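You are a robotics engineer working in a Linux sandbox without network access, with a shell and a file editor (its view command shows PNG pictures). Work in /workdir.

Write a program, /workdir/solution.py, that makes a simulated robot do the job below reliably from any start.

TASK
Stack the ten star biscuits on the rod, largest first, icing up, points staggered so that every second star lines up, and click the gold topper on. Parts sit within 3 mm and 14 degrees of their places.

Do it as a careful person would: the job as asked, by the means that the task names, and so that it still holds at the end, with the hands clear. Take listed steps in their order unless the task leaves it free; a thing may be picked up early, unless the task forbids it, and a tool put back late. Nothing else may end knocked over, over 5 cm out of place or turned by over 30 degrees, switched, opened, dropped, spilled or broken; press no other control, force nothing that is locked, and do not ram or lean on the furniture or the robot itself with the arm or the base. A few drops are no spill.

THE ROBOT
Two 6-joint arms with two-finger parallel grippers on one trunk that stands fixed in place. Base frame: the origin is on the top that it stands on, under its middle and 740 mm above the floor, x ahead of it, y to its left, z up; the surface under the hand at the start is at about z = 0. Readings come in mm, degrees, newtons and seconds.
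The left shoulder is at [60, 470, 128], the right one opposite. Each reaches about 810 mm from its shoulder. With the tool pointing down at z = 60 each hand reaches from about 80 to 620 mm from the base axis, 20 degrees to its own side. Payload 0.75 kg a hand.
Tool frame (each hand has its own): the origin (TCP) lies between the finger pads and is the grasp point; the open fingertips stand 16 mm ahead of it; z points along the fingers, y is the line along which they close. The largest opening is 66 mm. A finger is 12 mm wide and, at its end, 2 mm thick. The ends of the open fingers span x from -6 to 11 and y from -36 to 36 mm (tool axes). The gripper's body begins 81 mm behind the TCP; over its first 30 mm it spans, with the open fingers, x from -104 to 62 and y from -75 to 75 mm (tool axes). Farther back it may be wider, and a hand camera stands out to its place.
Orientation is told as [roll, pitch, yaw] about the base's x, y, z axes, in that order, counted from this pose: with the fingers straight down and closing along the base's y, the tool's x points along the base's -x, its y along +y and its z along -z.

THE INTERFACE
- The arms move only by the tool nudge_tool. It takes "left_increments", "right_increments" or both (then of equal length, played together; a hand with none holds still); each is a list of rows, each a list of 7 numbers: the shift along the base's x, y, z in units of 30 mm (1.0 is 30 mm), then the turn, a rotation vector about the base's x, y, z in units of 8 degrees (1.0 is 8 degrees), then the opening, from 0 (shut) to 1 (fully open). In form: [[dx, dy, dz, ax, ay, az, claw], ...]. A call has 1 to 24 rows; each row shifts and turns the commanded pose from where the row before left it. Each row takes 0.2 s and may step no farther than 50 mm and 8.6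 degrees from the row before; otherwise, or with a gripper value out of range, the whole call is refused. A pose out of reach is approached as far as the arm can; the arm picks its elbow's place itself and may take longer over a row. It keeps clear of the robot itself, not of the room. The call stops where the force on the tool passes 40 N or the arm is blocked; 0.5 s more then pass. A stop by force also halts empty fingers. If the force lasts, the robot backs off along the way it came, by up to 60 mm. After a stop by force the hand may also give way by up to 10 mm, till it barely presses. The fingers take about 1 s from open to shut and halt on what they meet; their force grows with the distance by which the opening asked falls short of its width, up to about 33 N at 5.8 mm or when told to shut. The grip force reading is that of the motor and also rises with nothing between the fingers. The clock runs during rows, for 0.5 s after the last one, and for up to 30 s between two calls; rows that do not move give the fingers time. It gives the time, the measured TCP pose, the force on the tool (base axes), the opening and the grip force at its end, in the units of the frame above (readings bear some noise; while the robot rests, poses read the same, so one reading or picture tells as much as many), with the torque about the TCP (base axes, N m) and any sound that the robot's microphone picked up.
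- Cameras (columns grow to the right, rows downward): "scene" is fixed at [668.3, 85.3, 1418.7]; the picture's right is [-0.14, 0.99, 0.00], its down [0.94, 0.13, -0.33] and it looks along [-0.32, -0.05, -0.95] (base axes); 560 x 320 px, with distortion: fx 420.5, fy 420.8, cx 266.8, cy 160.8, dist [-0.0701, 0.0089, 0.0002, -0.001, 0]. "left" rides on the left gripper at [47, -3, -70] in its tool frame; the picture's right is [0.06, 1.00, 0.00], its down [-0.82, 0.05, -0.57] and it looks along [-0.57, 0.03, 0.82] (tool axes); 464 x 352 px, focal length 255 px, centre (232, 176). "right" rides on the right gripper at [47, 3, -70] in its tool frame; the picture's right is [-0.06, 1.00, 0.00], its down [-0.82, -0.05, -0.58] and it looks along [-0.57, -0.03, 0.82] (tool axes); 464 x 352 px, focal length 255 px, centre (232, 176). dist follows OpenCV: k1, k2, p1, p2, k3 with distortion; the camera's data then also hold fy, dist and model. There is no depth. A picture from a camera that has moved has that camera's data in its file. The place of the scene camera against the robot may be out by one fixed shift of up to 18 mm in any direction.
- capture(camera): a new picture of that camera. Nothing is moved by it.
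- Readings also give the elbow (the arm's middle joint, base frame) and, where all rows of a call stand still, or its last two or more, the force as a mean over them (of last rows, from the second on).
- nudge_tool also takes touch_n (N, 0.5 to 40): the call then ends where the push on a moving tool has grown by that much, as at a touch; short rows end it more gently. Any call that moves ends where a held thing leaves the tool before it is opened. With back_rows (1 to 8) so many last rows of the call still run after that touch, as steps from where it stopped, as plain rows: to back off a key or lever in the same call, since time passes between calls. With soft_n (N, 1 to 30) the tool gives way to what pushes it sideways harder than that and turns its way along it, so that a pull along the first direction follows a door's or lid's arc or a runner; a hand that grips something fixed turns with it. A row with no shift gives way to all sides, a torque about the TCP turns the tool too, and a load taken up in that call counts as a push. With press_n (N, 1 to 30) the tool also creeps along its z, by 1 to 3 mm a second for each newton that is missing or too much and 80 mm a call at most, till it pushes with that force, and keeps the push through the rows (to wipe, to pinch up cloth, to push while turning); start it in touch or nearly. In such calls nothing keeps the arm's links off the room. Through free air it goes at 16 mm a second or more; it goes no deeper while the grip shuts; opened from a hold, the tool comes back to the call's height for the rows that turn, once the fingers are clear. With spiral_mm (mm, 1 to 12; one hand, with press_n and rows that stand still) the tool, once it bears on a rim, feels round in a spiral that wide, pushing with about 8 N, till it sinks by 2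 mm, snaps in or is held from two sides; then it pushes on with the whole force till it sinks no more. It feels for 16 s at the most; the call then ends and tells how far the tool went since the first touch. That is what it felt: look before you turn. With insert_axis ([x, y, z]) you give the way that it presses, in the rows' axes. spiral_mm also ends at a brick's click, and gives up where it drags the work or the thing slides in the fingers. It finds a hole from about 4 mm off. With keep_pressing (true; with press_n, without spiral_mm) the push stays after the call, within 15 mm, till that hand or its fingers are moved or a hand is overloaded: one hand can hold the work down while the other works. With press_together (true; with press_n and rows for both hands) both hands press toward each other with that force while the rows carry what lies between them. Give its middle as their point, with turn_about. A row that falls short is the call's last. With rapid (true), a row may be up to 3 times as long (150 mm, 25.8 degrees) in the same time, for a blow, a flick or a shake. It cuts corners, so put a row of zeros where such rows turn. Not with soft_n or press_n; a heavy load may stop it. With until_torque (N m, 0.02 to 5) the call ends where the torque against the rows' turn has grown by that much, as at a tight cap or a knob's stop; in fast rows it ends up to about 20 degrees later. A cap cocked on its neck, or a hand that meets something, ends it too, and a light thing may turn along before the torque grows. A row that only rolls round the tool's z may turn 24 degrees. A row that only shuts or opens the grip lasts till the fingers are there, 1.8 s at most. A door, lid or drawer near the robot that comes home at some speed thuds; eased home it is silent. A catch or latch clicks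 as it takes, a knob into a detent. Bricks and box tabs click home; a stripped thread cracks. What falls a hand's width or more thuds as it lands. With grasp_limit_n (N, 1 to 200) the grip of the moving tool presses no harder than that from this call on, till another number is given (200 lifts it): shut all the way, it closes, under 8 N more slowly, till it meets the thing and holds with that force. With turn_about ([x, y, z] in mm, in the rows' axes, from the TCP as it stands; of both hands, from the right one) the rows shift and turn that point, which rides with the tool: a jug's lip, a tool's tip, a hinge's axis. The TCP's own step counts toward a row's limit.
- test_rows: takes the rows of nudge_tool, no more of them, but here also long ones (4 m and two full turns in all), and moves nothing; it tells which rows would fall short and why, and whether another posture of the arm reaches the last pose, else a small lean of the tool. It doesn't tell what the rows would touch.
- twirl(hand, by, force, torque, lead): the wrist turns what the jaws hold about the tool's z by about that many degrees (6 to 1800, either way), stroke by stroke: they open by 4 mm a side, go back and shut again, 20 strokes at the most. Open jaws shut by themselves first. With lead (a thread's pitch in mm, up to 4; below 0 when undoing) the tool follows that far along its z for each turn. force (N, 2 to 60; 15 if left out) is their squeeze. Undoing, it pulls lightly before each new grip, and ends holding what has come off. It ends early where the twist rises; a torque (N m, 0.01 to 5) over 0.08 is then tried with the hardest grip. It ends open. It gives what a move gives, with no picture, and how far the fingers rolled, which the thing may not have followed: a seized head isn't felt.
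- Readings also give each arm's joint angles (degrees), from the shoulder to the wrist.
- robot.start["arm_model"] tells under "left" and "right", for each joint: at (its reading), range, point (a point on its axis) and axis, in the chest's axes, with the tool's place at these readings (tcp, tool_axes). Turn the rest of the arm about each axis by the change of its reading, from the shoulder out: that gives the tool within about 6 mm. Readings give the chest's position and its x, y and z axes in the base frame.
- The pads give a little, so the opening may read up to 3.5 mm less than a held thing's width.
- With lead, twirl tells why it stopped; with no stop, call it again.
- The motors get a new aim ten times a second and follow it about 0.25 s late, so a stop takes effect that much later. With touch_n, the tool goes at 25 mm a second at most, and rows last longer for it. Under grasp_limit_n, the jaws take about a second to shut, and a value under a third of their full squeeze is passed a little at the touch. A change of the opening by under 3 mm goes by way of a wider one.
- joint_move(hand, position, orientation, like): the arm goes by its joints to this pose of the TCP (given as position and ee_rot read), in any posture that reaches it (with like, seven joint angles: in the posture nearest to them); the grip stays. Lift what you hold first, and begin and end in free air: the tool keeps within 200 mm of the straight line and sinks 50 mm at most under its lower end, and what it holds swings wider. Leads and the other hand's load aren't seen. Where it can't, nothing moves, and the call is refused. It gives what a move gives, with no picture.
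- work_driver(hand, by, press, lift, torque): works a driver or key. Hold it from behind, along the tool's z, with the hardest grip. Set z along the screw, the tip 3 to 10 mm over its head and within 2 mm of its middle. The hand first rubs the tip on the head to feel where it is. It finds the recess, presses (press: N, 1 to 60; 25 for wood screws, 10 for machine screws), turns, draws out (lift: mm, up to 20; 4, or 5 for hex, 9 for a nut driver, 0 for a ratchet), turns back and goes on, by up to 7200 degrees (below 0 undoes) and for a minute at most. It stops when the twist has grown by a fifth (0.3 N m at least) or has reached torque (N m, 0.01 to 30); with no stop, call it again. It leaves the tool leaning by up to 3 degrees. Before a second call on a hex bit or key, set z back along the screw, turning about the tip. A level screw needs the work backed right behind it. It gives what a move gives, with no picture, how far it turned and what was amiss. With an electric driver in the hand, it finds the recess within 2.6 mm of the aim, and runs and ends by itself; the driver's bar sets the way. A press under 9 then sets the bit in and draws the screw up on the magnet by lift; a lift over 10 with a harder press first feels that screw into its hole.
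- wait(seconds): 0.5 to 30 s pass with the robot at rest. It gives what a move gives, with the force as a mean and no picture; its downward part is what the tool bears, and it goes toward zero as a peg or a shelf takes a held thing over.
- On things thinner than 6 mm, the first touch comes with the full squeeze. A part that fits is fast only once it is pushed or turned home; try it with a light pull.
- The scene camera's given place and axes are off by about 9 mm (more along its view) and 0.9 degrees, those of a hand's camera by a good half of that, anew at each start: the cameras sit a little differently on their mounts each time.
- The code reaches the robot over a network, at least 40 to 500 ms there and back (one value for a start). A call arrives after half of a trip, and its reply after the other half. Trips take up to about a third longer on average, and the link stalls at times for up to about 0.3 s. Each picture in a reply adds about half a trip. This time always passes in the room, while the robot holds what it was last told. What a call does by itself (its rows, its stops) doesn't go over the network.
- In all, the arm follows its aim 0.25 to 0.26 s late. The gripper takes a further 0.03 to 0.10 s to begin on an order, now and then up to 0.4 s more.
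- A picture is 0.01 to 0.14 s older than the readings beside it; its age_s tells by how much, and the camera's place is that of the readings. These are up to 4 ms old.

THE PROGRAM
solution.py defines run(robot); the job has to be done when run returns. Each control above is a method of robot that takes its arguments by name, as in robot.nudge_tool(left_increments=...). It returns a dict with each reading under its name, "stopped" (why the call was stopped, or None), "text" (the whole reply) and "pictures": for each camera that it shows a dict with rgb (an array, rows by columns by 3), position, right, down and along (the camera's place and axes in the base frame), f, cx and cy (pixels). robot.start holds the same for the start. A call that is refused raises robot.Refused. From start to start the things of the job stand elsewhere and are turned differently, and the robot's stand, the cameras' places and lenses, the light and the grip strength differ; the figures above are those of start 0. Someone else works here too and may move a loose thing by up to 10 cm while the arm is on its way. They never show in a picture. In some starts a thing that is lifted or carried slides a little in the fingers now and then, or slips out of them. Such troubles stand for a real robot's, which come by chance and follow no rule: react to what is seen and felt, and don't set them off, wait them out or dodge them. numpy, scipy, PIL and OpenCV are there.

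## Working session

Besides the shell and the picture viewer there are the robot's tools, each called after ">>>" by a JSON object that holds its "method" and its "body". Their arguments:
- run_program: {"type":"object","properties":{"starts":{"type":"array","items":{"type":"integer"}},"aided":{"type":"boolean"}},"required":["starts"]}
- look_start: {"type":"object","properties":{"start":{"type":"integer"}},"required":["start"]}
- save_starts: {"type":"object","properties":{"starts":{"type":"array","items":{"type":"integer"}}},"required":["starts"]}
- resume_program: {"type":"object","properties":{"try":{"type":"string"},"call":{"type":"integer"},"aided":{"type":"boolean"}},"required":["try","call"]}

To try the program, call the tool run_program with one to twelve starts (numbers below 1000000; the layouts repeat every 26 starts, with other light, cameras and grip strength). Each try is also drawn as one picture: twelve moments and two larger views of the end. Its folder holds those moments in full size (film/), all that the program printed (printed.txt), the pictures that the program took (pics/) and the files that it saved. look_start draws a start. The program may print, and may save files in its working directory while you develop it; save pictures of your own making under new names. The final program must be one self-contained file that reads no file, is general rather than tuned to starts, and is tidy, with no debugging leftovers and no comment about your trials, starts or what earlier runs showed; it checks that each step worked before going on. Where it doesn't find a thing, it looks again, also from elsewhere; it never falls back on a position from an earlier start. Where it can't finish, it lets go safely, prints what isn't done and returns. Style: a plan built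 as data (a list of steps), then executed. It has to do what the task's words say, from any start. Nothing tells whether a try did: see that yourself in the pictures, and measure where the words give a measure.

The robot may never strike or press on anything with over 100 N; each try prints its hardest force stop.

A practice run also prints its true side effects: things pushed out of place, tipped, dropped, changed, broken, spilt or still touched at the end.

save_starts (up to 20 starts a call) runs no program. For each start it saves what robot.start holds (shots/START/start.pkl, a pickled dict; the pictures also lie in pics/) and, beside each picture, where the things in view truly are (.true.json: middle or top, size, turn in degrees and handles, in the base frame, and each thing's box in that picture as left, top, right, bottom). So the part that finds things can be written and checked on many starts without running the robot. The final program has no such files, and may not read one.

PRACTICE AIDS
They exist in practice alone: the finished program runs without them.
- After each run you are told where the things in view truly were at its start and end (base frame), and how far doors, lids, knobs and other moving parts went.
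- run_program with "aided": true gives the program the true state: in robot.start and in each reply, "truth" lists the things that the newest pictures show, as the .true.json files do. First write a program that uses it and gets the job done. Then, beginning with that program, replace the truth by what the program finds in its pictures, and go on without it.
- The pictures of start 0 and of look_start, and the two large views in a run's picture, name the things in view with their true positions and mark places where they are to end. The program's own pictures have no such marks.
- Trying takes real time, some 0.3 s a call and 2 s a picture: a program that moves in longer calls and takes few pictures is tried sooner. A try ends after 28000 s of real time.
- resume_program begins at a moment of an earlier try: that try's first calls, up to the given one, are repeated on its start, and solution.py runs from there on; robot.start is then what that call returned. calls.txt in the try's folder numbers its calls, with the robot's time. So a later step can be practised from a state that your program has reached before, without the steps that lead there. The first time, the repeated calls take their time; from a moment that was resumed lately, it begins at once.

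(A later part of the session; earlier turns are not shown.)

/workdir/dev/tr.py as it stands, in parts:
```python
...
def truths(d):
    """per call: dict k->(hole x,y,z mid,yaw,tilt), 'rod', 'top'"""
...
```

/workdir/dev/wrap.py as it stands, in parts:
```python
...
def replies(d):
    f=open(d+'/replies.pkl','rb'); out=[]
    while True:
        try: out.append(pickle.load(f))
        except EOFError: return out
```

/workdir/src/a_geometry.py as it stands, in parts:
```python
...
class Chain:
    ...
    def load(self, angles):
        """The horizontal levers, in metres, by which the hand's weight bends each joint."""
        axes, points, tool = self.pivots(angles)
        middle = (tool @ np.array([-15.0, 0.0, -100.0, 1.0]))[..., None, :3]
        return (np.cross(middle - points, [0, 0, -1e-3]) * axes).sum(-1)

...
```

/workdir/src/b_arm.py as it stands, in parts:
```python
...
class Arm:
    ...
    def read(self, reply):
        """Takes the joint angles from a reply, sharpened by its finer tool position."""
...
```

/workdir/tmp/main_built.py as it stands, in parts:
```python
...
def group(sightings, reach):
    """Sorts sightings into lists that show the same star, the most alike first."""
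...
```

```bash
cd /workdir; cat src/e_parts.py src/f_room.py
```

```text
# ---------------------------------------------------------------- finding the parts

BLUR = 0.1    # pixels by which an outline is found too far in


def ring(radius, height, count=16):
    angles = np.arange(count) * 2 * np.pi / count
    return np.c_[radius * np.cos(angles), radius * np.sin(angles), np.full(count, float(height))]


def topper_pieces(tip=18.3, notch=9.6, middle=27.5, thick=9.8, radius=9.0):
    """The topper as convex pieces; its frame sits under the socket, with x along the plate."""
    pieces = [np.vstack([ring(radius, 0), ring(radius, 12), ring(thick / 2, 16)])]
    for angle in range(90, 450, 72):
        kite = [(0, 0), (notch, angle - 36), (tip, angle), (notch, angle + 36)]
        pieces.append(np.array([[reach * direction(turn)[0], side, middle + reach * direction(turn)[1]]
                                for reach, turn in kite for side in (-thick / 2, thick / 2)]))
    return pieces


class Star:
    """Biscuit number k, counted from the largest: its shape, its grasp and its looks."""

    period = 72              # its symmetry
    pivot = (0, 0, THICK)    # the point round which a fit turns it
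    catch = 1.5              # how far off its hole still takes the rod

    def __init__(self, k):
        self.k, self.name, self.notch = k, f"star {k + 1}", ICING_NOTCH[k]
        self.seat = BASE_TOP + THICK * k
        self.span = 2 * NOTCH_RADIUS[k] * np.sin(0.4 * np.pi) + 5.3    # between the two notches that are gripped
        self.tight = self.span > OPENING - 3    # the fingers go in with their corners first and wedge
        self.lean = 27 if self.tight else 30 if k < 5 else 20    # of the hand that holds it best
        self.leans = (self.lean,) if self.tight else (-12, 0, 12, 18, 24, 30, 36, 42)
        self.opening = min(OPENING, self.span + 13)
        kite = [(0, 0), (NOTCH_RADIUS[k], -36), (TIP_RADIUS[k], -2), (TIP_RADIUS[k], 2), (NOTCH_RADIUS[k], 36)]
        self.pieces = [np.array([reach * direction(angle + turn) + [0, 0, height]
                                 for reach, turn in kite for height in (0, THICK)]) for angle in range(0, 360, 72)]
        self.corners = np.vstack(self.pieces)
        self.balls = np.c_[np.vstack([ring(radius, THICK / 2, 5) for radius in np.arange(TIP_RADIUS[k] - 5, 0, -9)]),
                           np.full(5 * len(np.arange(TIP_RADIUS[k] - 5, 0, -9)), 7.0)]

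    def fingers_at(self, behind, height, lean):
        """The tool's pose in the star's frame, by where the fingertips' back corners lie to two notches."""
        turn = hand_turn(0, lean)
        return pose([-NOTCH_RADIUS[self.k] * np.cos(0.4 * np.pi) - behind, 0, height] - turn @ TIP_BACK, turn)

    def grasp(self, lean, height=1.8):
        if self.tight:
            return self.fingers_at(8.3, 5.0, lean)
        length, _, rise = hand_turn(0, lean) @ (TIP_FRONT - TIP_BACK)
        return self.fingers_at(length - min(2.4, (self.opening - self.span) / 3), height - min(0, rise), lean)

    def gate(self, lean):
        """The pose at which the fingertips just enter the notches."""
        return self.fingers_at(2.8, THICK - 1, 38) if self.tight else self.grasp(lean, THICK - 1)

    def exits(self):
        """Further poses that letting go needs."""
        return [self.fingers_at(6.0, 6.5, 48)] if self.tight else []

    def slips(self, held, _):
        """Where to seek the star in the hand: guesses, their spread, how many to try and the share that will do."""
        yield [held @ pose(shift) for shift in grid((3, 0, 3), 1.5)], [3, 1.5, 3, 2, 6, 2], 1, 0.8
        yield [held @ about(self.pivot, [0, pitch, 0], shift + [0, 0, 4]) for pitch in range(-30, 31, 6)
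               for shift in grid((8, 0, 14), 2)], [4, 2, 4, 4, 9, 3], 4, 0.7

    @staticmethod
    def outlines(view):
        return view.icing()

    def errors(self, view, pixels, frame):
        """Pixel distances from the icing's outline, with the star at a frame relative to the camera."""
        camera = np.linalg.inv(frame)
        probes = np.vstack([pixels, pixels + [0.02, 0], pixels + [0, 0.02]])
        top, foot = (view.cast(probes, height, camera)[0] for height in (THICK, THICK - ICING_THICK))
        error, across, down = np.minimum(icing_error(top, self.notch), icing_error(foot, self.notch)).reshape(3, -1)
        errors = 0.02 * error / (np.hypot(across - error, down - error) + 1e-9)
        return errors + BLUR, on_straight_edges(top[:len(pixels)], self.notch)

    def expected(self, view, frame):
        """Pixels at which the outline should show."""
        root = self.notch * direction(36)
        flank = root + np.outer(np.linspace(0.1, 1.0, 6) * self.notch, direction(-np.degrees(FLANK)))
        points = np.vstack([flank * [1, side, 0] @ spin([0, 0, turn]).T + [0, 0, THICK]
                            for side in (-1, 1) for turn in range(0, 360, 72)])
        return view.project(carry(frame, points), np.eye(4))


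class Topper:
    """The gold topper: its shape, its grasp and its looks."""

    name, period, catch = "the topper", 180, 1.1
    seat, pivot = BASE_TOP + THICK * STARS, (0, 0, 23)
    span, opening, tight = 9.8, 40.0, False
    lean, leans = 8, (-12, 0, 8, 16, 24, 36)
    pieces = topper_pieces()
    corners = np.vstack(pieces)
    balls = np.array([[0, 0, 8, 11], [0, 0, 28, 19]])

    @staticmethod
    def grasp(lean):
        """The tool's pose in the topper's frame: the fingertips on the plate's faces, over the socket."""
        turn = hand_turn(0, lean)
        return pose([0, 0, 23] - turn @ (TIP_FRONT + TIP_BACK) / 2, turn)

    def gate(self, lean):
        return shifted(self.grasp(lean), [0, 0, 20])

    @staticmethod
    def exits():
        return []

    def slips(self, held, from_aside):
        """As for a star.  How the topper has swung in the fingers only shows from aside."""
        guesses = [held @ about(self.pivot, [0, pitch, 0], shift) for shift in grid((4.5, 0, 9), 1.5)
                   for pitch in (range(-18, 19, 6) if from_aside else [0])]
        yield guesses, [3, 0.1, 3, 0.2, 8, 0.2] if from_aside else [3, 3, 3, 0.3, 0.3, 0.3], 2, 0.5

    @staticmethod
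    def outlines(view):
        return view.gold()

    def errors(self, view, pixels, frame):
        distances = [outside(pixels, view.project(carry(frame, piece), np.eye(4))) for piece in self.pieces]
        return np.min(distances, 0) + BLUR, np.ones(len(pixels), bool)

    def expected(self, view, frame):
        hulls = [hull_of(view.project(carry(frame, piece), np.eye(4))) for piece in self.pieces]
        pixels = np.vstack([hull + (np.roll(hull, -1, 0) - hull) * share for hull in hulls for share in (0.2, 0.5, 0.8)])
        return pixels[self.errors(view, pixels, frame)[0] > BLUR - 0.01]


def locate(shape, views, guesses, spread, tries=1):
    """Fits a part's pose to pictures, from the best guesses; `spread` tells how far it may differ, in its own axes.

    Returns the pose and the share of the outline in sight that bears it out.
    """
    inverses = [np.linalg.inv(view.camera) for view in views]
    outlines = [np.vstack([[-999, -999]] + [outline for outline, _ in shape.outlines(view)]) for view in views]
    trees = [cKDTree(outline) for outline in outlines]

    def misses(frame):
        gaps = [np.zeros(0)]
        for view, inverse, tree in zip(views, inverses, trees):
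            pixels = shape.expected(view, inverse @ frame)
            gaps.append(tree.query(pixels[view.shows(pixels)])[0])
        gaps = np.concatenate(gaps)
        return np.r_[gaps, np.full(max(0, 18 - len(gaps)), 99)]

    def refine(guess):
        def placed(values):
            return guess @ about(shape.pivot, values[3:], values[:3])

        def errors(values, chosen):
            frame = placed(values)
            return [shape.errors(view, pixels, inverse @ frame) for view, inverse, pixels in zip(views, inverses, chosen)]

        near = [outline[outside(outline, view.project(carry(guess, shape.corners))) < 10]
                for view, outline in zip(views, outlines)]
        values = np.zeros(6)
        for reach in (12, 5, 2, 1):
            chosen = [outline[(np.abs(error) < reach) & (sure | (reach > 2))]
                      for outline, (error, sure) in zip(near, errors(values, near))]
            chosen = [pixels[::1 + len(pixels) // 300] for pixels in chosen]
            values = solve(lambda v: (np.concatenate([error for error, _ in errors(v, chosen)]) / (0.4 * reach), v / spread),
                           values, (1.0,), 4)
        return placed(values), (misses(placed(values)) < 1.2).mean()

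    best = sorted(guesses, key=lambda frame: np.minimum(misses(frame), 10).mean())[:tries]
    return max(map(refine, best), key=lambda fit: fit[1])


def find_topper(views):
    """The pose of the upright topper, or None."""
    spots = [view.cast(area.mean(0)[None], 24.0)[0][0] for view in views for _, area in view.gold()]
    spots = np.array([spot for spot in spots if in_reach(spot)]).reshape(-1, 3)
    near = np.linalg.norm(spots[:, None] - spots, axis=2) < 20
    for index in np.argsort(-near.sum(1))[:4]:
        x, y, _ = np.median(spots[near[index]], axis=0)
        seeing = [view for view in views if view.shows(view.project([[x, y, 0], [x, y, 46]])).all()]
        seeing = sorted(seeing, key=lambda view: np.linalg.norm(view.camera[:3, 3] - [x, y, 0]))[:3]
        guesses = [flat_pose(x + dx, y + dy, 0, yaw) for yaw in range(0, 180, 15)
                   for dx in (-3, 0, 3) for dy in (-3, 0, 3)]
        frame, share = locate(Topper(), seeing, guesses, [5, 5, 1, 0.3, 0.3, 20])
        if share > 0.6:
            return frame
    return None


def in_reach(point):
    return -130 < point[0] < 740 and abs(point[1]) < 620


def find_rod(views):
    """The tip of the rod, where pictures show a thin, upright strip of wood over the bare stand, or None."""
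    spots = grid((270, 330, 0), 3) + [290, 0, 0]
    votes = np.zeros(len(spots))
    for view in views:
        camera = view.camera
        warmth = np.where(view.hidden, np.nan, view.warmth)
        aside = np.cross(spots - camera[:3, 3], [0, 0, 1])
        aside *= 10 / np.linalg.norm(aside, axis=1)[:, None]
        for height in np.linspace(BASE_TOP + 10, ROD_TOP - 10, 6):
            left, middle, right = (sample(warmth, view.project(spots + side * aside + [0, 0, height], camera))
                                   for side in (-1, 0, 1))
            votes += np.nan_to_num(np.clip(middle - np.maximum(left, right), -0.05, 0.12) * (middle > 0.12))
    tip = spots[votes.argmax()] + [0, 0, ROD_TOP]
    seeing = [view for view in views if view.shows(view.project([tip, tip - [0, 0, 60]])).all()]
    if len(seeing) < 2:
        return None
    tip, shares = fit_rod(seeing, tip, 90)
    return tip if (shares > 0.6).sum() >= 2 else None


def fit_rod(views, near, length):
    """Fits the rod's tip to the outline of its upper length; returns it and each picture's share that bears it out."""
    cameras = [view.camera for view in views]
    arc = np.radians(np.linspace(-50, 50, 9))[:, None]
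    depths = np.outer(np.geomspace(2.5, length, 14), [0, 0, 1])

    def outline(tip, camera):
        away = direction(bearing(tip - camera[:3, 3]))
        aside = np.cross([0, 0, 1], away)
        rim = np.cos(arc) * away + np.sin(arc) * aside
        points = np.vstack([ROD_RADIUS * aside - depths, -ROD_RADIUS * aside - depths, 3.6 * rim - [0, 0, 0.7]])
        upward = np.tile([0, 0, 1], (len(depths), 1))
        return tip + points, np.vstack([-upward, upward, np.cross([0, 0, 1], rim)])

    def outlines(values):
        """The values are x, y, the blur's shift of the edges and the tip's height as each picture has it."""
        return [outline(np.r_[values[:2], height], camera) for height, camera in zip(values[3:], cameras)]

    def errors(values):
        return np.array([edges.errors(points, camera)
                         for edges, (points, _), camera in zip(found, outlines(values), cameras)]) - values[2]

    prior, spread = np.r_[near[:2], 0, [ROD_TOP] * len(views)], np.r_[8, 8, 0.3, [1.5] * len(views)]
    shifts = grid((12, 12, 3), 1)
    rises = np.hstack([view.contrast(np.where(view.hidden, np.nan, -view.warmth), *model, shifts, 2, camera)
                       for view, model, camera in zip(views, outlines(prior), cameras)])
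    x, y, z = shifts[(np.clip(rises / 0.06, -0.3, 1).mean(1) - 0.0007 * (shifts ** 2).sum(1)).argmax()]
    values = prior + np.r_[x, y, 0, [z] * len(views)]
    for reach in (4, 2):
        found = [view.edges(-view.warmth, *model, reach, camera)
                 for view, model, camera in zip(views, outlines(values), cameras)]
        shown = np.array([view.shows(edges.pixels) for view, edges in zip(views, found)])
        used = shown & (np.array([edges.strength for edges in found]) > 0.015)
        values = solve(lambda v: (errors(v)[used] / 0.4, (v - prior) / spread), values, (reach, 1.5))
    good = used & (np.abs(errors(values)) < 1.3)
    return np.r_[values[:2], values[3:].mean()], good.sum(1) / np.maximum(shown.sum(1), 15)


# ---------------------------------------------------------------- keeping clear

def slab(outline, half_width):
    return np.array([[x, side * half_width, z] for x, z in outline for side in (-1, 1)], float)


def hand_pieces(width):
    """The hand as convex pieces in the tool's frame, the fingers first."""
    finger = np.array([[x, width / 2 + y, z] for xs, ys, z in (
        ((-1.3, 8.7), (0, 1.5), 17.2), ((-18, 19), (4, 23), -30), ((-36, 31), (4, 28), -82)) for x in xs for y in ys])
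    return [finger, finger * [1, -1, 1],
            slab([(-40, -82), (31, -82), (-40, -114), (31, -114)], 75),
            slab([(30, -90), (50, -68), (63, -78), (55, -96), (30, -112)], 14),
            slab([(-98, -88), (-61, -105), (-122, -135), (-85, -153), (-30, -125), (-30, -150)], 33),
            slab([(-34, -112), (34, -112), (-34, -228), (34, -228)], 34)]


def column(x, y, heights, radius):
    return np.array([[x, y, height, radius] for height in heights], float)


def arm_balls(arm):
    """An arm and its hand as balls."""
    hand = np.array([(0, side * (arm.width / 2 + 10), z, 22) for side in (-1, 1) for z in (0, -30, -60)]
                    + [(-5, y, -98, 42) for y in (-50, 0, 50)] + [(-92, 0, -120, 48), (48, 0, -88, 28), (0, 0, -150, 48)])
    joints = arm.chain.pivots(arm.angles)[1]
    links = np.vstack([np.linspace(joints[4], joints[2], 8), np.linspace(joints[2], joints[1], 8)])
    return np.r_[np.c_[carry(arm.tool(), hand[:, :3]), hand[:, 3]], np.c_[links, np.full(len(links), 45.0)]]


class Room:
    """Knows where things are, and moves the arms round them."""

    def __init__(self, arms):
        self.arms = arms
        self.loose = {}     # the pose of each part on the table
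        self.stack = {}     # the pose of each part on the rod
        self.tip = None     # of the rod

    def obstacles(self, but=()):
        """Everything as balls (x, y, z, radius)."""
        balls = [column(0, 0, range(110, 600, 15), 20), column(0, 0, (5, 25), 52), column(0, 0, (55, 80), 38)]
        balls += [column(*arm.chain.shoulder[:2], (0,), 108) for arm in self.arms]
        if self.tip is not None:
            rim = ring(BASE_RADIUS - 11, 10, 40) + self.tip * [1, 1, 0]
            balls += [np.c_[rim, np.full(len(rim), 12.0)],
                      column(*self.tip[:2], np.arange(ROD_TOP - 3, 15, -6), ROD_RADIUS + 0.5)]
        balls += [np.c_[carry(frame, part.balls[:, :3]), part.balls[:, 3]]
                  for part, frame in [*self.loose.items(), *self.stack.items()] if part not in but]
        return np.vstack(balls)

    def other(self, arm):
        return self.arms[1 - self.arms.index(arm)]

    def clearance(self, arm, postures, pieces, but=(), both=False):
        """The least gap, at each posture, from the pieces of a hand or its forearm to things, or to both things and arm."""
        postures = np.array(postures)
        balls = np.vstack([self.obstacles(but)] + [arm_balls(self.other(arm))] * both)
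        tools = arm.tool(postures)
        local = np.linalg.inv(tools) @ np.c_[balls[:, :3], np.ones(len(balls))].T
        gaps = []
        for corners in pieces:
            planes = np.unique(ConvexHull(corners).equations.round(6), axis=0)
            gaps.append(((planes @ local).max(1) - balls[:, 3]).min(-1))
        joints = arm.chain.pivots(postures)[1]
        for share in np.linspace(0, 0.8, 9):
            spots = joints[:, 4] + share * (joints[:, 2] - joints[:, 4])
            gaps.append((np.linalg.norm(spots[:, None] - balls[:, :3], axis=2) - balls[:, 3]).min(-1) - 36)
        return np.min(gaps, axis=0)

    def go(self, arm, posture):
        """Takes an arm to a posture, straight if that is clear and else over the top."""
        pieces = hand_pieces(max(arm.width, arm.claw * OPENING))
        if arm.part:
            pieces.append(carry(arm.held, arm.part.corners))

        def gaps(postures):
            tools = arm.tool(np.array(postures))
            lowest = (np.vstack(pieces) @ tools[:, 2, :3].T).min(0) + tools[:, 2, 3]
            return np.minimum(self.clearance(arm, postures, pieces, both=True), lowest)

        def above(angles, height, back=0, aside=0):
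            frame = arm.tool(angles)
            inward = -direction(bearing(frame[:3, 3] - arm.chain.shoulder))
            lift = np.cross(inward, [0, 0, aside]) + [0, 0, max(0, height - frame[2, 3])]
            options = (arm.posture(shifted(frame, lift + way * inward)) for way in range(back, back + 200, 25))
            return next((option for option in options if option is not None), angles)

        ends = gaps([arm.angles, posture])
        best = (-np.inf, None)
        for aside, back, height in product((0, 60, -60), (0, 70, 140), (0, 100, 160, 215, 250, 290)):
            corners = [arm.angles, above(arm.angles, min(height, 100) if aside else height),
                       above(arm.angles, height, back, aside), above(posture, height, back, aside),
                       above(posture, height), posture]
            path = np.vstack([np.linspace(a, b, 2 + int(np.abs(b - a).max() / 1.5)) for a, b in zip(corners, corners[1:])])
            tools = arm.tool(path)[:, :3, 3]
            wanted = np.minimum.reduce([np.full(len(path), 30.0)] + [
                gap - 1 + 0.15 * np.linalg.norm(tools - end, axis=1) for gap, end in zip(ends, tools[[0, -1]])])
            spare = gaps(path)
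            if (spare - wanted).min() > best[0]:
                best = ((spare - wanted).min(), corners, spare.min())
            if best[0] > 0:
                break
        if best[0] < 0 and best[2] < min(3, *ends):
            raise Trouble(f"the {arm.side} arm has no clear way")
        corners = best[1]
        arm.travel(*[later for earlier, later in zip(corners, corners[1:]) if np.abs(later - earlier).max() > 0.3]
                   or [posture])
```

```bash
cd /workdir; cat src/c_vision.py src/d_calibration.py
```

```text
# ---------------------------------------------------------------- pictures

def camera_pose(picture):
    axes = np.array([picture["right"], picture["down"], picture["along"]]).T
    return pose(picture["position"], Rotation.from_matrix(axes).as_matrix())


def sample(image, pixels):
    """Interpolates an image at pixel positions; NaN outside it."""
    return ndimage.map_coordinates(image, [pixels[..., 1] - 0.5, pixels[..., 0] - 0.5], order=1, cval=np.nan)


def hull_of(corners):
    return corners[cv2.convexHull(corners.astype(np.float32), returnPoints=False)[:, 0]]


def outside(pixels, corners):
    """How far pixels lie outside the convex hull of some corners; below zero within it."""
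    hull = hull_of(corners)
    normals = (np.roll(hull, -1, 0) - hull)[:, ::-1] * [1, -1]
    normals /= np.linalg.norm(normals, axis=1)[:, None] + 1e-9
    return (pixels @ normals.T - (hull * normals).sum(1)).max(1)


class View:
    """A picture from a hand's camera with the posture at which it was taken."""

    def __init__(self, arm, picture, angles):
        self.arm, self.angles, self.width = arm, angles, arm.width
        self.rgb = picture["rgb"].astype(np.float32)
        self.focal, self.centre = picture["f"], np.array([picture["cx"], picture["cy"]])
        red, green, blue = np.moveaxis(self.rgb, -1, 0)
        self.vivid = green - 0.4 * red - 0.6 * blue    # near zero for wood, dough and all greys
        self.golden = np.minimum(self.vivid, 0.23 * red + 0.13 * green - 0.36 * blue)    # and for icing too
        self.warmth = (red - blue) / (red + green + blue + 20)
        self.greener = green - red
        dark = (cv2.GaussianBlur(self.rgb.max(-1), (0, 0), 1) < 0.45 * np.percentile(self.rgb.max(-1), 80))
        labels, _ = ndimage.label(dark & (self.vivid < 12) & (np.abs(red - blue) < 25))
        self.hidden = ndimage.binary_dilation((np.bincount(labels.ravel()) > 3000)[labels] & (labels > 0),
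                                              iterations=3)    # by the fingers

    @property
    def tool(self):
        return self.arm.tool(self.angles)

    @property
    def camera(self):
        return self.tool @ self.arm.mount()

    def project(self, points, camera=None):
        local = carry(np.linalg.inv(self.camera if camera is None else camera), points)
        return local[..., :2] / np.maximum(local[..., 2:], 1e-3) * self.focal + self.centre

    def hide(self, pieces, frame, margin=4):
        """Marks what some convex pieces cover as hidden too."""
        cover = np.zeros(self.hidden.shape, np.uint8)
        for piece in pieces:
            cv2.fillConvexPoly(cover, hull_of(self.project(carry(frame, piece))).astype(np.int32), 1)
        self.hidden = self.hidden | ndimage.binary_dilation(cover, iterations=margin)

    def shows(self, pixels):
        """Which pixels lie in the picture and are not hidden."""
        return sample(self.hidden.astype(np.float32), pixels) < 0.01

    def rays(self, pixels):
        """Lines of sight in the camera's frame."""
        return np.c_[(pixels - self.centre) / self.focal, np.ones(len(pixels))]

    def cast(self, pixels, height, camera=None):
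        """Where lines of sight meet a level plane, and the size of a pixel there."""
        camera = self.camera if camera is None else camera
        rays = self.rays(pixels) @ camera[:3, :3].T
        depth = (height - camera[2, 3]) / np.minimum(rays[:, 2], -1e-3)
        return camera[:3, 3] + rays * depth[:, None], np.abs(depth) / self.focal

    def normals(self, points, tangents, camera):
        along = self.project(points + 0.01 * tangents, camera) - self.project(points, camera)
        return along[:, ::-1] * [-1, 1] / (np.linalg.norm(along, axis=1)[:, None] + 1e-12)

    def contrast(self, image, points, tangents, shifts, gap, camera):
        """How much an image rises across each edge point of a model, at each of some shifts of the model."""
        pixels, step = self.project(points + shifts[:, None], camera), gap * self.normals(points, tangents, camera)
        return np.nan_to_num(sample(image, pixels + step) - sample(image, pixels - step))

    def edges(self, image, points, tangents, reach, camera):
        """Seeks the steepest rise of an image across the projected edges of a model."""
        pixels, normals = self.project(points, camera), self.normals(points, tangents, camera)
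        offsets = np.arange(-reach - 1, reach + 1.1, 0.5)
        profiles = sample(cv2.GaussianBlur(image, (0, 0), 0.7), pixels[:, None] + normals[:, None] * offsets[:, None])
        rises = np.nan_to_num(profiles[:, 3:] - profiles[:, :-3])
        best = np.clip(rises.argmax(1), 1, rises.shape[1] - 2)
        before, rise, after = (rises[np.arange(len(best)), best + step] for step in (-1, 0, 1))
        offset = offsets[best] + 0.75 + 0.25 * (after - before) / np.maximum(2 * rise - before - after, 1e-6)
        peak = (rise >= before) & (rise >= after)
        return Edges(self, pixels + normals * np.where(peak, offset, 0)[:, None], normals, rise * peak)

    def outlines(self, image, mask, least):
        """Sub-pixel outlines of the blobs in a mask, where an image falls to half, less what borders on the fingers."""
        labels, _ = ndimage.label(mask)
        for label, box in enumerate(ndimage.find_objects(labels), 1):
            box = tuple(slice(max(side.start - 4, 0), side.stop + 4) for side in box)
            blob, values = labels[box] == label, image[box]
            core = ndimage.binary_erosion(blob).astype(np.float32)
            if blob.sum() < least or not core.any():
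                continue
            weight = cv2.GaussianBlur(core, (0, 0), 4)
            level = values - cv2.GaussianBlur(values * core, (0, 0), 4) / (weight + 1e-6) / 2
            usable = ndimage.binary_dilation(blob, iterations=2) & (weight > 1e-3) & ~self.hidden[box]
            points = []
            for step, (a, b) in (((1, 0), (np.s_[:, :-1], np.s_[:, 1:])), ((0, 1), (np.s_[:-1], np.s_[1:]))):
                crossing = (level[a] * level[b] < 0) & usable[a] & usable[b]
                share = level[a][crossing] / (level[a][crossing] - level[b][crossing])
                points.append(np.argwhere(crossing)[:, ::-1] + np.outer(share, step))
            corner = np.array([box[1].start, box[0].start]) + 0.5
            yield np.vstack(points) + corner, np.argwhere(blob)[:, ::-1] + corner

    def icing(self):
        return self.outlines(self.vivid, (self.vivid > 20) & (self.greener > 8), 70)

    def gold(self):
        return self.outlines(self.golden, ndimage.binary_opening((self.golden > 19) & (self.greener < 0)), 50)


@dataclass
class Edges:
    """Where the edges of a model were found in a picture, and how strong they are."""
    view: View
    pixels: np.ndarray
    normals: np.ndarray
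    strength: np.ndarray

    def errors(self, points, camera=None):
        return ((self.view.project(points, camera) - self.pixels) * self.normals).sum(1)


def finger_outline(width):
    """Points and tangents on the outline of both fingers, as the hand's camera sees it."""
    points, tangents = [], []
    for side in (-1, 1):
        inner, outer = np.array([0, side * width / 2, 0]), np.array([0, side * (width / 2 + 1.47), 0])
        for corner, way, spots, sense in (
                (TIP_FRONT + inner, [-0.35, 0.1 * side, -1], np.linspace(3, 30, 12), 1),
                (TIP_FRONT + inner, [1, 0, 0], np.linspace(2, 8, 10), -1),
                (TIP_BACK + outer, [0.2, 0.45 * side, -1], np.linspace(3, 22, 12), -1)):
            points.append(corner + np.outer(spots, way))
            tangents.append(np.outer(np.full(len(spots), sense * side), way))
    return np.vstack(points), np.vstack(tangents)


def icing_error(points, notch):
    """Signed distance of points in a star's frame from the nearest edge of its icing."""
    radius = np.hypot(points[:, 0], points[:, 1])
    angle = np.abs(wrap(np.arctan2(points[:, 1], points[:, 0]), 0.4 * np.pi))
    flank = radius * np.sin(angle + FLANK) - notch * np.sin(0.2 * np.pi + FLANK)
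    return np.where(radius < (ICING_HOLE + notch) / 2, ICING_HOLE - radius, flank)


def on_straight_edges(points, notch):
    """False near the points' ends, where the pearls sit."""
    return np.hypot(points[:, 0], points[:, 1]) < 2.0 * notch - 5.0


@dataclass
class Sighting:
    """A star as one picture shows it."""
    view: View
    outline: np.ndarray
    place: np.ndarray    # x, y, yaw and the radius of the icing's notches
    misfit: float
    share: float         # how much of the outline is seen

    @property
    def frame(self):
        return flat_pose(*self.place[:2], 0, self.place[2])


def fit_flat_star(view, outline, guesses, height=THICK):
    """Fits a level star to an outline, from the best of some guesses."""
    points, pixel = view.cast(outline[::max(1, len(outline) // 200)], height)

    def local(place):
        cos, sin = np.cos(np.radians(place[2])), np.sin(np.radians(place[2]))
        return (points[:, :2] - place[:2]) @ np.array([[cos, -sin], [sin, cos]])

    def cost(place):
        return np.minimum(np.abs(icing_error(local(place), place[3]) / pixel), 4).mean()

    place = min(guesses, key=cost)
    place = solve(lambda p: (icing_error(local(p), p[3]) / pixel, []), place, (3.0, 1.5))
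    used = on_straight_edges(local(place), place[3])
    if used.sum() < 15:
        return None
    place = solve(lambda p: ((icing_error(local(p), p[3]) / pixel)[used], []), place, (0.6,))
    errors = np.abs(icing_error(local(place), place[3]) / pixel)
    spots = local(place)[(errors < 1.5) & (np.hypot(*local(place).T) > 0.8 * place[3])]
    sectors = np.bincount((np.degrees(np.arctan2(spots[:, 1], spots[:, 0])) % 360 // 18).astype(int), minlength=20)
    return Sighting(view, outline, place, np.percentile(errors[used], 70), (sectors > 0).mean())


def flat_stars(view, height=THICK):
    """All stars that lie level in a picture and show most of their outline."""
    found = []
    for outline, area in view.icing():
        points, pixel = view.cast(area, height)
        if len(outline) < 30 or pixel.max() > 2.6:
            continue
        middle = points[:, :2].mean(0)
        size = np.sqrt(((points[:, :2] - middle) ** 2).sum(1).mean()) / 1.07
        guesses = [np.r_[middle + size * np.array([dx, dy]), yaw, size * scale]
                   for yaw in range(0, 72, 12) for scale in (0.95, 1.1)
                   for dx, dy in ((0, 0), (0.25, 0), (-0.25, 0), (0, 0.25), (0, -0.25))]
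        star = fit_flat_star(view, outline, guesses, height)
        if star and star.misfit < 0.9 and star.share >= 0.7 and 7 < star.place[3] < 36:
            found.append(star)
    return found


# ---------------------------------------------------------------- calibration

def find_fingers(arm, views):
    """Places the camera on its mount by the fingers' outline; returns the misfit of a calibration."""
    image = np.percentile([view.rgb.max(-1) for view in views], 70, axis=0)
    points, tangents = finger_outline(np.mean([view.width for view in views]))
    shifts = grid((22, 22, 22), 2)
    rises = views[0].contrast(image, points, tangents, -shifts, 4, arm.lens)
    arm.calibration[12:] = np.r_[shifts[np.clip(rises, -40, 40).sum(1).argmax()], 0, 0, 0]
    for reach in (6, 3):
        edges = views[0].edges(image, points, tangents, reach, arm.mount())

        def errors(calibration):
            return edges.errors(points, arm.mount(calibration))[edges.strength > 10] / 0.4

        arm.calibration[12:] = solve(lambda mount: (errors(np.r_[np.zeros(12), mount]), mount / Arm.SPREAD[12:]),
                                     arm.calibration[12:], (reach, 1.5))
    if (np.abs(errors(arm.calibration)) < 2).sum() < 0.7 * len(points):
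        raise Trouble(f"the {arm.side} camera does not show the fingers")
    return errors


def group(sightings, reach):
    """Sorts sightings into lists that show the same star, the most alike first."""
    places = np.array([sighting.place for sighting in sightings])
    gaps = places[:, None] - places[None]
    sizes = np.log(places[:, 3])
    unlike = np.sqrt((gaps[..., :2] ** 2).sum(-1) + (4 * wrap(gaps[..., 2], 72)) ** 2
                     + (200 * (sizes[:, None] - sizes[None])) ** 2)
    views = np.array([id(sighting.view) for sighting in sightings])
    unlike[views[:, None] == views[None]] = 1e4
    labels = fcluster(linkage(unlike[np.triu_indices(len(places), 1)], "average"), reach, "distance")
    return [[s for s, own in zip(sightings, labels) if own == label] for label in np.unique(labels)]


def adjust(arms, finger_errors, groups, notches=None):
    """Fits the arms' calibrations so that all sightings of a star agree, with its size if given."""
    sightings = [sighting for members in groups for sighting in members]
    star = np.repeat(np.arange(len(groups)), [len(members) for members in groups])
    first = np.array([groups[index][0].place[2] for index in star])
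    fifths = np.exp(0.4j * np.pi * np.arange(5))
    rays = []
    for sighting, yaw in zip(sightings, first):
        x, y, own, notch = sighting.place
        corners = x + 1j * y + 1.3 * notch * np.exp(1j * np.radians(yaw + wrap(own - yaw, 72))) * fifths
        view = sighting.view
        rays.append(view.rays(view.project(np.c_[corners.real, corners.imag, np.full(5, THICK)])))
    rays = np.array(rays)
    angles = np.array([sighting.view.angles for sighting in sightings])
    owner = np.array([arms.index(sighting.view.arm) for sighting in sightings])
    members = star == np.arange(len(groups))[:, None]

    def cast(values):
        cameras = np.zeros((len(sightings), 4, 4))
        for index, (arm, calibration) in enumerate(zip(arms, values.reshape(len(arms), -1))):
            cameras[owner == index] = arm.tool(angles[owner == index], calibration) @ arm.mount(calibration)
        lines = rays @ cameras[:, :3, :3].transpose(0, 2, 1)
        depth = (THICK - cameras[:, 2, 3:]) / lines[..., 2]
        points = cameras[:, None, :3, 3] + lines * depth[..., None]
        corners = points[..., 0] + 1j * points[..., 1]
        return corners, corners.mean(1), (corners / fifths).mean(1), depth.mean(1) / 250

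    def residuals(values):
        corners, middle, arrow, pixel = cast(values)
        weights = members / pixel ** 2
        weights /= weights.sum(1)[:, None]
        mean = weights @ arrow
        if notches is not None:
            mean *= 1.3 * np.array(notches) / np.abs(mean)
        errors = np.r_[(middle - (weights @ middle)[star]) / np.hypot(0.3 * pixel, 0.3),
                       (arrow - mean[star]) / (0.15 * pixel + 0.004 * np.abs(arrow))]
        calibrations = values.reshape(len(arms), -1)
        fingers = [misfit(calibration) for misfit, calibration in zip(finger_errors, calibrations)]
        return np.r_[errors.real, errors.imag, np.concatenate(fingers)], (calibrations / Arm.SPREAD).ravel()

    values = solve(residuals, np.concatenate([arm.calibration for arm in arms]),
                   (40, 10, 3) if notches is None else (2,), 3)
    for arm, calibration in zip(arms, values.reshape(len(arms), -1)):
        arm.calibration = calibration
    _, middle, arrow, _ = cast(values)
    for sighting, centre, pointer in zip(sightings, middle, arrow):
        guess = np.array([centre.real, centre.imag, np.angle(pointer, deg=True), abs(pointer) / 1.3])
        sighting.place = (fit_flat_star(sighting.view, sighting.outline, [guess]) or sighting).place
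    return residuals(values)[0]
```

>>> {"method": "resume_program", "body": {"try": "045_start17", "call": 584, "aided": true}}

```text
start 17: the program ran to its end; ended at 920 s after 42 calls; force stops 0; side effects: none; picture: runs/046_start17/film.png
truly, at the start (base frame, mm): biscuit tree stand middle [257.0, -20.0, 77.0], turned -89.0 degrees; iced star biscuit middle [242.0, -345.0, 6.0], turned 162.0 degrees; iced star biscuit middle [78.0, 125.0, 6.0], turned 160.0 degrees; iced star biscuit middle [340.0, 285.0, 6.0], turned 1.0 degrees; iced star biscuit middle [497.0, -157.0, 6.0], turned 169.0 degrees; iced star biscuit middle [291.0, 137.0, 6.0], turned -30.0 degrees; iced star biscuit middle [266.0, -216.0, 6.0], turned 89.0 degrees; iced star biscuit middle [515.0, -12.0, 6.0], turned 138.0 degrees; iced star biscuit middle [486.0, -430.0, 6.0], turned 134.0 degrees; iced star biscuit middle [411.0, 42.0, 6.0], turned -90.0 degrees; iced star biscuit middle [389.0, -26.0, 6.0], turned -132.0 degrees; star topper middle [103.0, -45.0, 23.0], turned -117.0 degrees
truly, at the end (base frame, mm): biscuit tree stand middle [257.0, -18.0, 77.0], turned -89.0 degrees; iced star biscuit middle [254.0, -23.0, 28.0], turned 155.0 degrees; iced star biscuit middle [252.0, -21.0, 40.0], turned 120.0 degrees; iced star biscuit middle [261.0, -16.0, 52.0], turned -62.0 degrees; iced star biscuit middle [258.0, -23.0, 64.0], turned -169.0 degrees; iced star biscuit middle [256.0, -15.0, 76.0], turned 11.0 degrees; iced star biscuit middle [254.0, -20.0, 88.0], turned 119.0 degrees; iced star biscuit middle [256.0, -21.0, 100.0], turned 155.0 degrees; iced star biscuit middle [257.0, -21.0, 112.0], turned -169.0 degrees; iced star biscuit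 middle [259.0, -17.0, 124.0], turned -61.0 degrees; iced star biscuit middle [257.0, -20.0, 136.0], turned -168.0 degrees; star topper middle [257.0, -18.0, 166.0], turned -76.0 degrees
```

```bash
cd /workdir; cat runs/046_start17/log.txt | cut -c1-200; ls runs/046_start17/pics | tail -30
```

```text
[584] === step 11 crown []
[584] choose the topper left [ 104.42  -42.25   -2.95    0.67   -0.16 -115.48] lean 16 cost 4.1
[588]   locate the topper [ 103.8  -47.1    0.     1.1    0.  -115.7] 0.98 in hand [ 23.5   7.1 -85.9   0.7  -8.5  -0.7] w 65.8
[589]  glide z=60.6 err [ 1.1 -1.1  1.  -0.2  0.1 -0.4] F [ 0.6 -2.5  6.4]
[590]   locate the topper [ 103.8  -46.5    1.5    0.8    0.  -115.8] 0.85 in hand [  8.    0.9 -59.5  -0.2  -7.4   0.3] w 39.7
[591]  glide z=43.6 err [-1.  -0.4  0.1  0.  -0.1 -0.3] F [ 1.  -3.5  5.6]
[592]  plunge 0.0 err [-0.9 -0.3  0.6  0.  -0.  -0.3] F [-0.4 -3.9  5.7]
[593]  grip 0.0 -> 9.2 29.9
[594]  glide z=85.7 err [-0.5  0.1 -1.5 -0.2  0.4  0.2] F [ 0.6 -0.5 -7.3]
[595]   locate the topper [ 104.1  -45.5   45.     0.8   -0.1 -115.5] 0.92 in hand [  7.    0.1 -38.6  -0.1  -7.5   0.3] w 9.2
[598]   locate the topper [217.8 -26.4 176.    0.6  -0.3 -75.2] 0.83 in hand [  7.6   0.1 -39.2  -0.5  -7.1   0.3] w 9.2
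[600]   locate the topper [306.9 -13.9 171.4  -0.1   0.6 -75. ] 0.79 in hand [  7.9   0.1 -39.6  -0.8  -7.2   0.4] w 9.2
[600]   rod [259.87 -16.35 154.44] share [0.89 0.97]
[601]  glide z=218.2 err [ 1.5  0.3  2.4  0.3 -0.7  0.1] F [  9.  -20.2   5.7]
[603]   rod [254.79 -15.05 152.68] share [1.]
[603] LINEUP [259.87 -16.35 154.44] witness [144. -85. 268.] -149.0 -75.00000000000003
[604]  glide z=209.4 err [ 0.9  0.9  0.6  0.3  0.1 -0. ] F [  7.3 -20.    5.2]
[605]   locate the topper [260.3 -14.8 170.6  -1.5  -1.  -75.1] 0.98 in hand [  6.8   0.1 -39.   -0.7  -7.4   0.3] w 66.0
[606]  plunge -5.5 err [-1.   2.7  3.6  0.9 -0.8 -0. ] F [-3.1  7.6 -1.7]
[608]  centre err [ 0.5 -0.4  2.7  0.3 -1.1 -0. ] q [67. 20. 70.  3. 70. -6.]
[609]  plunge -1.0 err [-0.2 -1.1 -1.   0.2 -1.  -0. ] F [ 1.2 -3.6  5.5]
[611]  centre err [ 0.5  0.3 -1.5  0.3 -1.1  0.3] q [67. 20. 71.  3. 69. -6.]
[612]  plunge 2.5 err [ 0.6 -0.1 -3.3  0.2 -1.2  0.3] F [ 1.6 -5.4  6.8]
[613]   locate the topper [260.2 -18.2 149.5  -2.2  -0.7 -74.7] 1.00 in hand [  8.6   0.1 -40.4  -0.7  -8.6   0.3] w 66.0
[614]  plunge 4.5 err [ 0.6 -0.1 -4.8  0.2 -1.   0.3] F [-2.7  7.4 -1.6]
[615]   locate the topper [260.2 -18.4 148.   -2.2  -0.7 -74.7] 1.00 in hand [  8.8   0.  -40.3  -0.8  -8.6   0.3] w 66.0
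[615] PROBE the topper left True
[616]   locate the topper [260.2 -18.5 147.3  -2.2  -0.6 -74.7] 1.00 in hand [  9.   -0.  -41.   -0.9  -8.6   0.3] w 66.0
[617]  plunge 11.0 err [  2.4  -0.4 -10.7  -0.1  -1.8   0.3] F [ 0.4 -2.8  5.2]
[618]   locate the topper [260.1 -18.8 144.8  -2.   -0.4 -74.7] 1.00 in hand [  9.3  -0.1 -39.9  -0.9  -8.8   0.2] w 66.0
[619] HEARD snap
[619]  plunge 12.2 err [  3.1  -0.3 -11.5  -0.1  -2.    0.3] F [ 2.2 -7.  14.1]
[620]   locate the topper [260.2 -18.9 143.1  -1.7  -0.2 -74.8] 1.00 in hand [  9.1  -0.1 -39.8  -1.   -8.5   0.2] w 66.0
[621]  plunge 13.5 err [  3.   -0.5 -11.3  -0.3  -1.7   0.2] F [-0.3  0.6  9.8]
[622]   locate the topper [260.1 -19.1 143.3  -1.8  -0.1 -74.8] 1.00 in hand [  9.2  -0.2 -39.6  -1.1  -8.5   0.1] w 66.0
[623]  grip 40.0 -> 40.2 0.1
[624]  glide z=195.0 err [-1.  -0.1  0.9 -0.  -0.   0. ] F [-0.7  2.3 -7.8]
[625]  glide z=239.1 err [ 0.7 -0.4  3.8  0.  -0.4 -0. ] F [ 0.8 -0.7 -7.9]
[626]   locate the topper [260.  -19.5 144.2  -1.   -0.1 -77.6] 1.00 in hand [ 107.2    2.4 -147.     0.4   11.3 -107.2] w 66.0
635_right.json
635_right.png
639_left.json
639_left.png
641_left.json
641_left.png
647_left.json
647_left.png
650_left.json
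650_left.png
652_left.json
652_left.png
655_right.json
655_right.png
657_right.json
657_right.png
665_right.json
665_right.png
668_right.json
668_right.png
669_right.json
669_right.png
671_right.json
671_right.png
673_right.json
673_right.png
675_right.json
675_right.png
679_right.json
679_right.png
```

View /workdir/runs/046_start17/film.png

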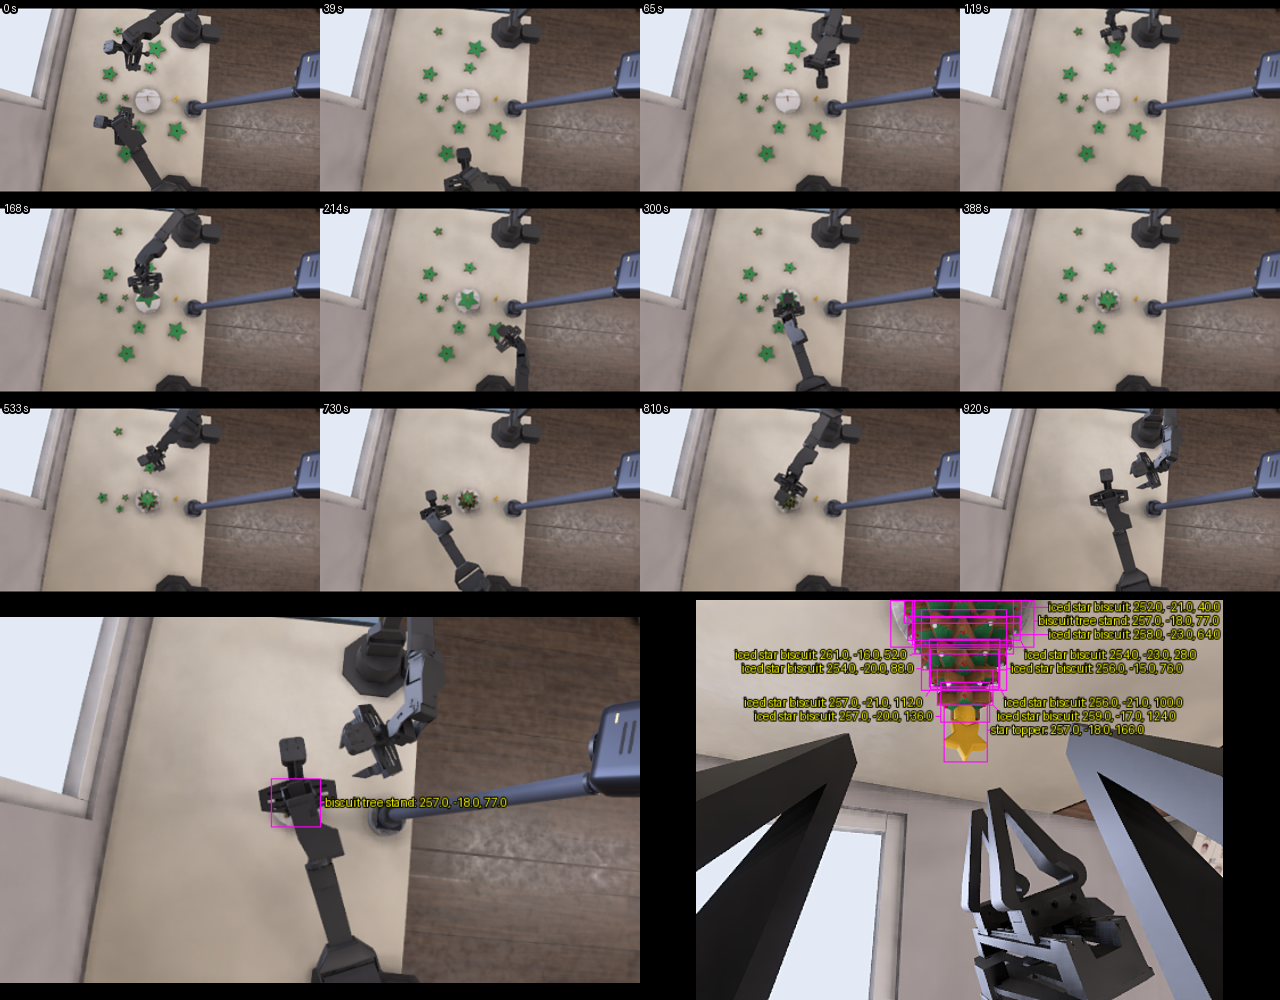

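```bash
cd /workdir; cat dev/lt.py; cat dev/wrap.py; python - <<'E'
import pickle
f=open('runs/046_start17/replies.pkl','rb')
R=[]
try:
    while 1: R.append(pickle.load(f))
except EOFError: pass
print(len(R),type(R[0]), R[0].keys() if isinstance(R[0],dict) else len(R[0]))
E
```

```text
"""log with truth: lt.py RUN from to part"""
import sys; sys.path.insert(0,'/workdir/dev')
from tr import *
d=glob.glob(f'/workdir/runs/{sys.argv[1]}')[0]; a,b=int(sys.argv[2]),int(sys.argv[3]); k=sys.argv[4]; k=int(k) if k.isdigit() else k
T=truths(d); done=-1
for l in open(d+'/log.txt'):
    if l[0]!='[': continue
    n=int(l[1:l.index(']')])
    if a<=n<=b:
        s=re.sub(r' +',' ',l.rstrip()).replace('[ ','[').replace(' ]',']').replace(' locate','').replace('the topper','T')[:125]
        if 'locate' in l and n!=done:
            done=n; s+=' || '+' '.join('%g'%round(x,1) for x in T[n].get(k,[]))+' | '+' '.join('%g'%x for x in T[n].get('rod',[]))
        print(s)
"""dev harness: logs replies, builds main from src/*.py"""
import glob,pickle,time,types,sys,os
def source(): return ''.join(open(f).read() for f in sorted(glob.glob('/workdir/src/*.py')))
def build(save=False):
    m=types.ModuleType('main'); sys.modules['main']=m; s=source()
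    path='/workdir/tmp/main_built.py'
    if save: path=os.path.abspath('main_built.py')
    open(path,'w').write(s); exec(compile(s,path,'exec'),m.__dict__); return m
class Logged:
    def __init__(s,robot): s._r=robot; s.start=robot.start; s.Refused=robot.Refused; s.n=0; s.f=open('replies.pkl','wb'); pickle.dump(('start',{},robot.start),s.f)
    def __getattr__(s,name):
        if name.startswith('__'): raise AttributeError(name)
        fn=getattr(s._r,name)
        def call(**kw):
            r=fn(**kw); s.n+=1; s.last=kw; pickle.dump((name,kw,r),s.f); s.f.flush(); return r
        return call
    def __reduce__(s): return (str,('robot',))
def replies(d):
    f=open(d+'/replies.pkl','rb'); out=[]
    while True:
        try: out.append(pickle.load(f))
        except EOFError: return out
43 <class 'tuple'> 3
```

```bash
cd /workdir; cat dev/tr.py | head -40; python - <<'E'
import re
s=open('dev/lt.py').read()
s=s.replace("T=truths(d); done=-1","T=truths(d); done=-1\nfirst=int(re.match(r'\\[(\\d+)',open(d+'/log.txt').readline()).group(1))")
s=s.replace("T[n]","T[n-first]")
open('dev/lt.py','w').write(s)
E
python dev/lt.py 046_start17 598 630 top
```

```text
"""truth helpers for aided runs"""
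import sys,re,glob,pickle,numpy as np
sys.path.insert(0,'/workdir/dev'); import wrap
nums=lambda s:np.array(list(map(float,re.findall(r'-?\d+\.?\d*',s))))
def truths(d):
    """per call: dict k->(hole x,y,z mid,yaw,tilt), 'rod', 'top'"""
    cache=d+'/truths.pkl'
    try: return pickle.load(open(cache,'rb'))
    except FileNotFoundError: pass
    out=[]; f=open(d+'/replies.pkl','rb')
    while True:
        try: name,kw,r=pickle.load(f)
        except EOFError: break
        T={}
        tr=r.get('truth') or []
        if isinstance(tr,dict): tr=tr.get('things',[])
        for t in tr:
            n=t['name']; c=t['centre']
            if n=='iced star biscuit':
                k=int(round((116-max(t['size'][:2]))/8.35)); R=61-4.4*k; a=np.radians(t['yaw']+90)
                T[k]=np.array((c[0]-0.08*R*np.cos(a),c[1]-0.08*R*np.sin(a),c[2],t['yaw']+90,t.get('tilt',0)))
            elif 'stand' in n: T['rod']=np.array((*c,t['yaw'],t.get('tilt',0)))
            elif 'topper' in n: T['top']=np.array((*c,t['yaw'],t.get('tilt',0)))
        out.append(T)
    pickle.dump(out,open(cache,'wb')); return out
if __name__=='__main__':
  for run in sys.argv[1:]:
    for d in sorted(glob.glob(f'/workdir/runs/{run}*')):
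        T=truths(d); print(d[14:]); seq=[]; rod=None; last=None
        for l in open(d+'/log.txt'):
            if l[0]!='[': continue
            n=int(l[1:l.index(']')])
            if 'LINEUP' in l: tip=nums(l[l.index('UP ['):].split(']')[0]); seq=[]; pre=last
            if 'locate' in l:
                g=re.findall(r'\[([^\]]*)\]',l); f=nums(g[1]); h=nums(g[2]); last=(n,f,h)
                if seq and seq[-1][0]==n: seq.pop()
                seq.append(last)
            if 'PROBE' in l:
                o=[]; name=l.split('PROBE')[1].strip(); k='top' if 'topper' in name else int(name.split()[1])-1
                for n,f,h in [pre]+seq:
[598] T [217.8 -26.4 176. 0.6 -0.3 -75.2] 0.83 in hand [7.6 0.1 -39.2 -0.5 -7.1 0.3] w 9.2 || 214 -27 198 -76 1 | 257 -18 77 -89 0
[600] T [306.9 -13.9 171.4 -0.1 0.6 -75.] 0.79 in hand [7.9 0.1 -39.6 -0.8 -7.2 0.4] w 9.2 || 303 -15 195 -76 1 | 257 -18 77 -89 0
[600] rod [259.87 -16.35 154.44] share [0.89 0.97]
[601] glide z=218.2 err [1.5 0.3 2.4 0.3 -0.7 0.1] F [9. -20.2 5.7]
[603] rod [254.79 -15.05 152.68] share [1.]
[603] LINEUP [259.87 -16.35 154.44] witness [144. -85. 268.] -149.0 -75.00000000000003
[604] glide z=209.4 err [0.9 0.9 0.6 0.3 0.1 -0.] F [7.3 -20. 5.2]
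[605] T [260.3 -14.8 170.6 -1.5 -1. -75.1] 0.98 in hand [6.8 0.1 -39. -0.7 -7.4 0.3] w 66.0 || 256 -16 193 -76 3 | 257 -18 77 -89 0
[606] plunge -5.5 err [-1. 2.7 3.6 0.9 -0.8 -0.] F [-3.1 7.6 -1.7]
[608] centre err [0.5 -0.4 2.7 0.3 -1.1 -0.] q [67. 20. 70. 3. 70. -6.]
[609] plunge -1.0 err [-0.2 -1.1 -1. 0.2 -1. -0.] F [1.2 -3.6 5.5]
[611] centre err [0.5 0.3 -1.5 0.3 -1.1 0.3] q [67. 20. 71. 3. 69. -6.]
[612] plunge 2.5 err [0.6 -0.1 -3.3 0.2 -1.2 0.3] F [1.6 -5.4 6.8]
[613] T [260.2 -18.2 149.5 -2.2 -0.7 -74.7] 1.00 in hand [8.6 0.1 -40.4 -0.7 -8.6 0.3] w 66.0 || 256 -17 173 -76 2 | 257 -18 77 -89 0
[614] plunge 4.5 err [0.6 -0.1 -4.8 0.2 -1. 0.3] F [-2.7 7.4 -1.6]
[615] T [260.2 -18.4 148. -2.2 -0.7 -74.7] 1.00 in hand [8.8 0. -40.3 -0.8 -8.6 0.3] w 66.0 || 256 -18 172 -76 2 | 257 -18 77 -89 0
[615] PROBE T left True
[616] T [260.2 -18.5 147.3 -2.2 -0.6 -74.7] 1.00 in hand [9. -0. -41. -0.9 -8.6 0.3] w 66.0 || 256 -18 171 -76 2 | 257 -18 77 -89 0
[617] plunge 11.0 err [2.4 -0.4 -10.7 -0.1 -1.8 0.3] F [0.4 -2.8 5.2]
[618] T [260.1 -18.8 144.8 -2. -0.4 -74.7] 1.00 in hand [9.3 -0.1 -39.9 -0.9 -8.8 0.2] w 66.0 || 256 -18 168 -76 2 | 257 -18 77 -89 0
[619] HEARD snap
[619] plunge 12.2 err [3.1 -0.3 -11.5 -0.1 -2. 0.3] F [2.2 -7. 14.1]
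[620] T [260.2 -18.9 143.1 -1.7 -0.2 -74.8] 1.00 in hand [9.1 -0.1 -39.8 -1. -8.5 0.2] w 66.0 || 257 -18 166 -76 2 | 257 -18 77 -89 0
[621] plunge 13.5 err [3. -0.5 -11.3 -0.3 -1.7 0.2] F [-0.3 0.6 9.8]
[622] T [260.1 -19.1 143.3 -1.8 -0.1 -74.8] 1.00 in hand [9.2 -0.2 -39.6 -1.1 -8.5 0.1] w 66.0 || 257 -18 166 -76 2 | 257 -18 77 -89 0
[623] grip 40.0 -> 40.2 0.1
[624] glide z=195.0 err [-1. -0.1 0.9 -0. -0. 0.] F [-0.7 2.3 -7.8]
[625] glide z=239.1 err [0.7 -0.4 3.8 0. -0.4 -0.] F [0.8 -0.7 -7.9]
[626] T [260. -19.5 144.2 -1. -0.1 -77.6] 1.00 in hand [107.2 2.4 -147. 0.4 11.3 -107.2] w 66.0 || 257 -18 166 -76 0 | 257 -18 77 -89 0
```

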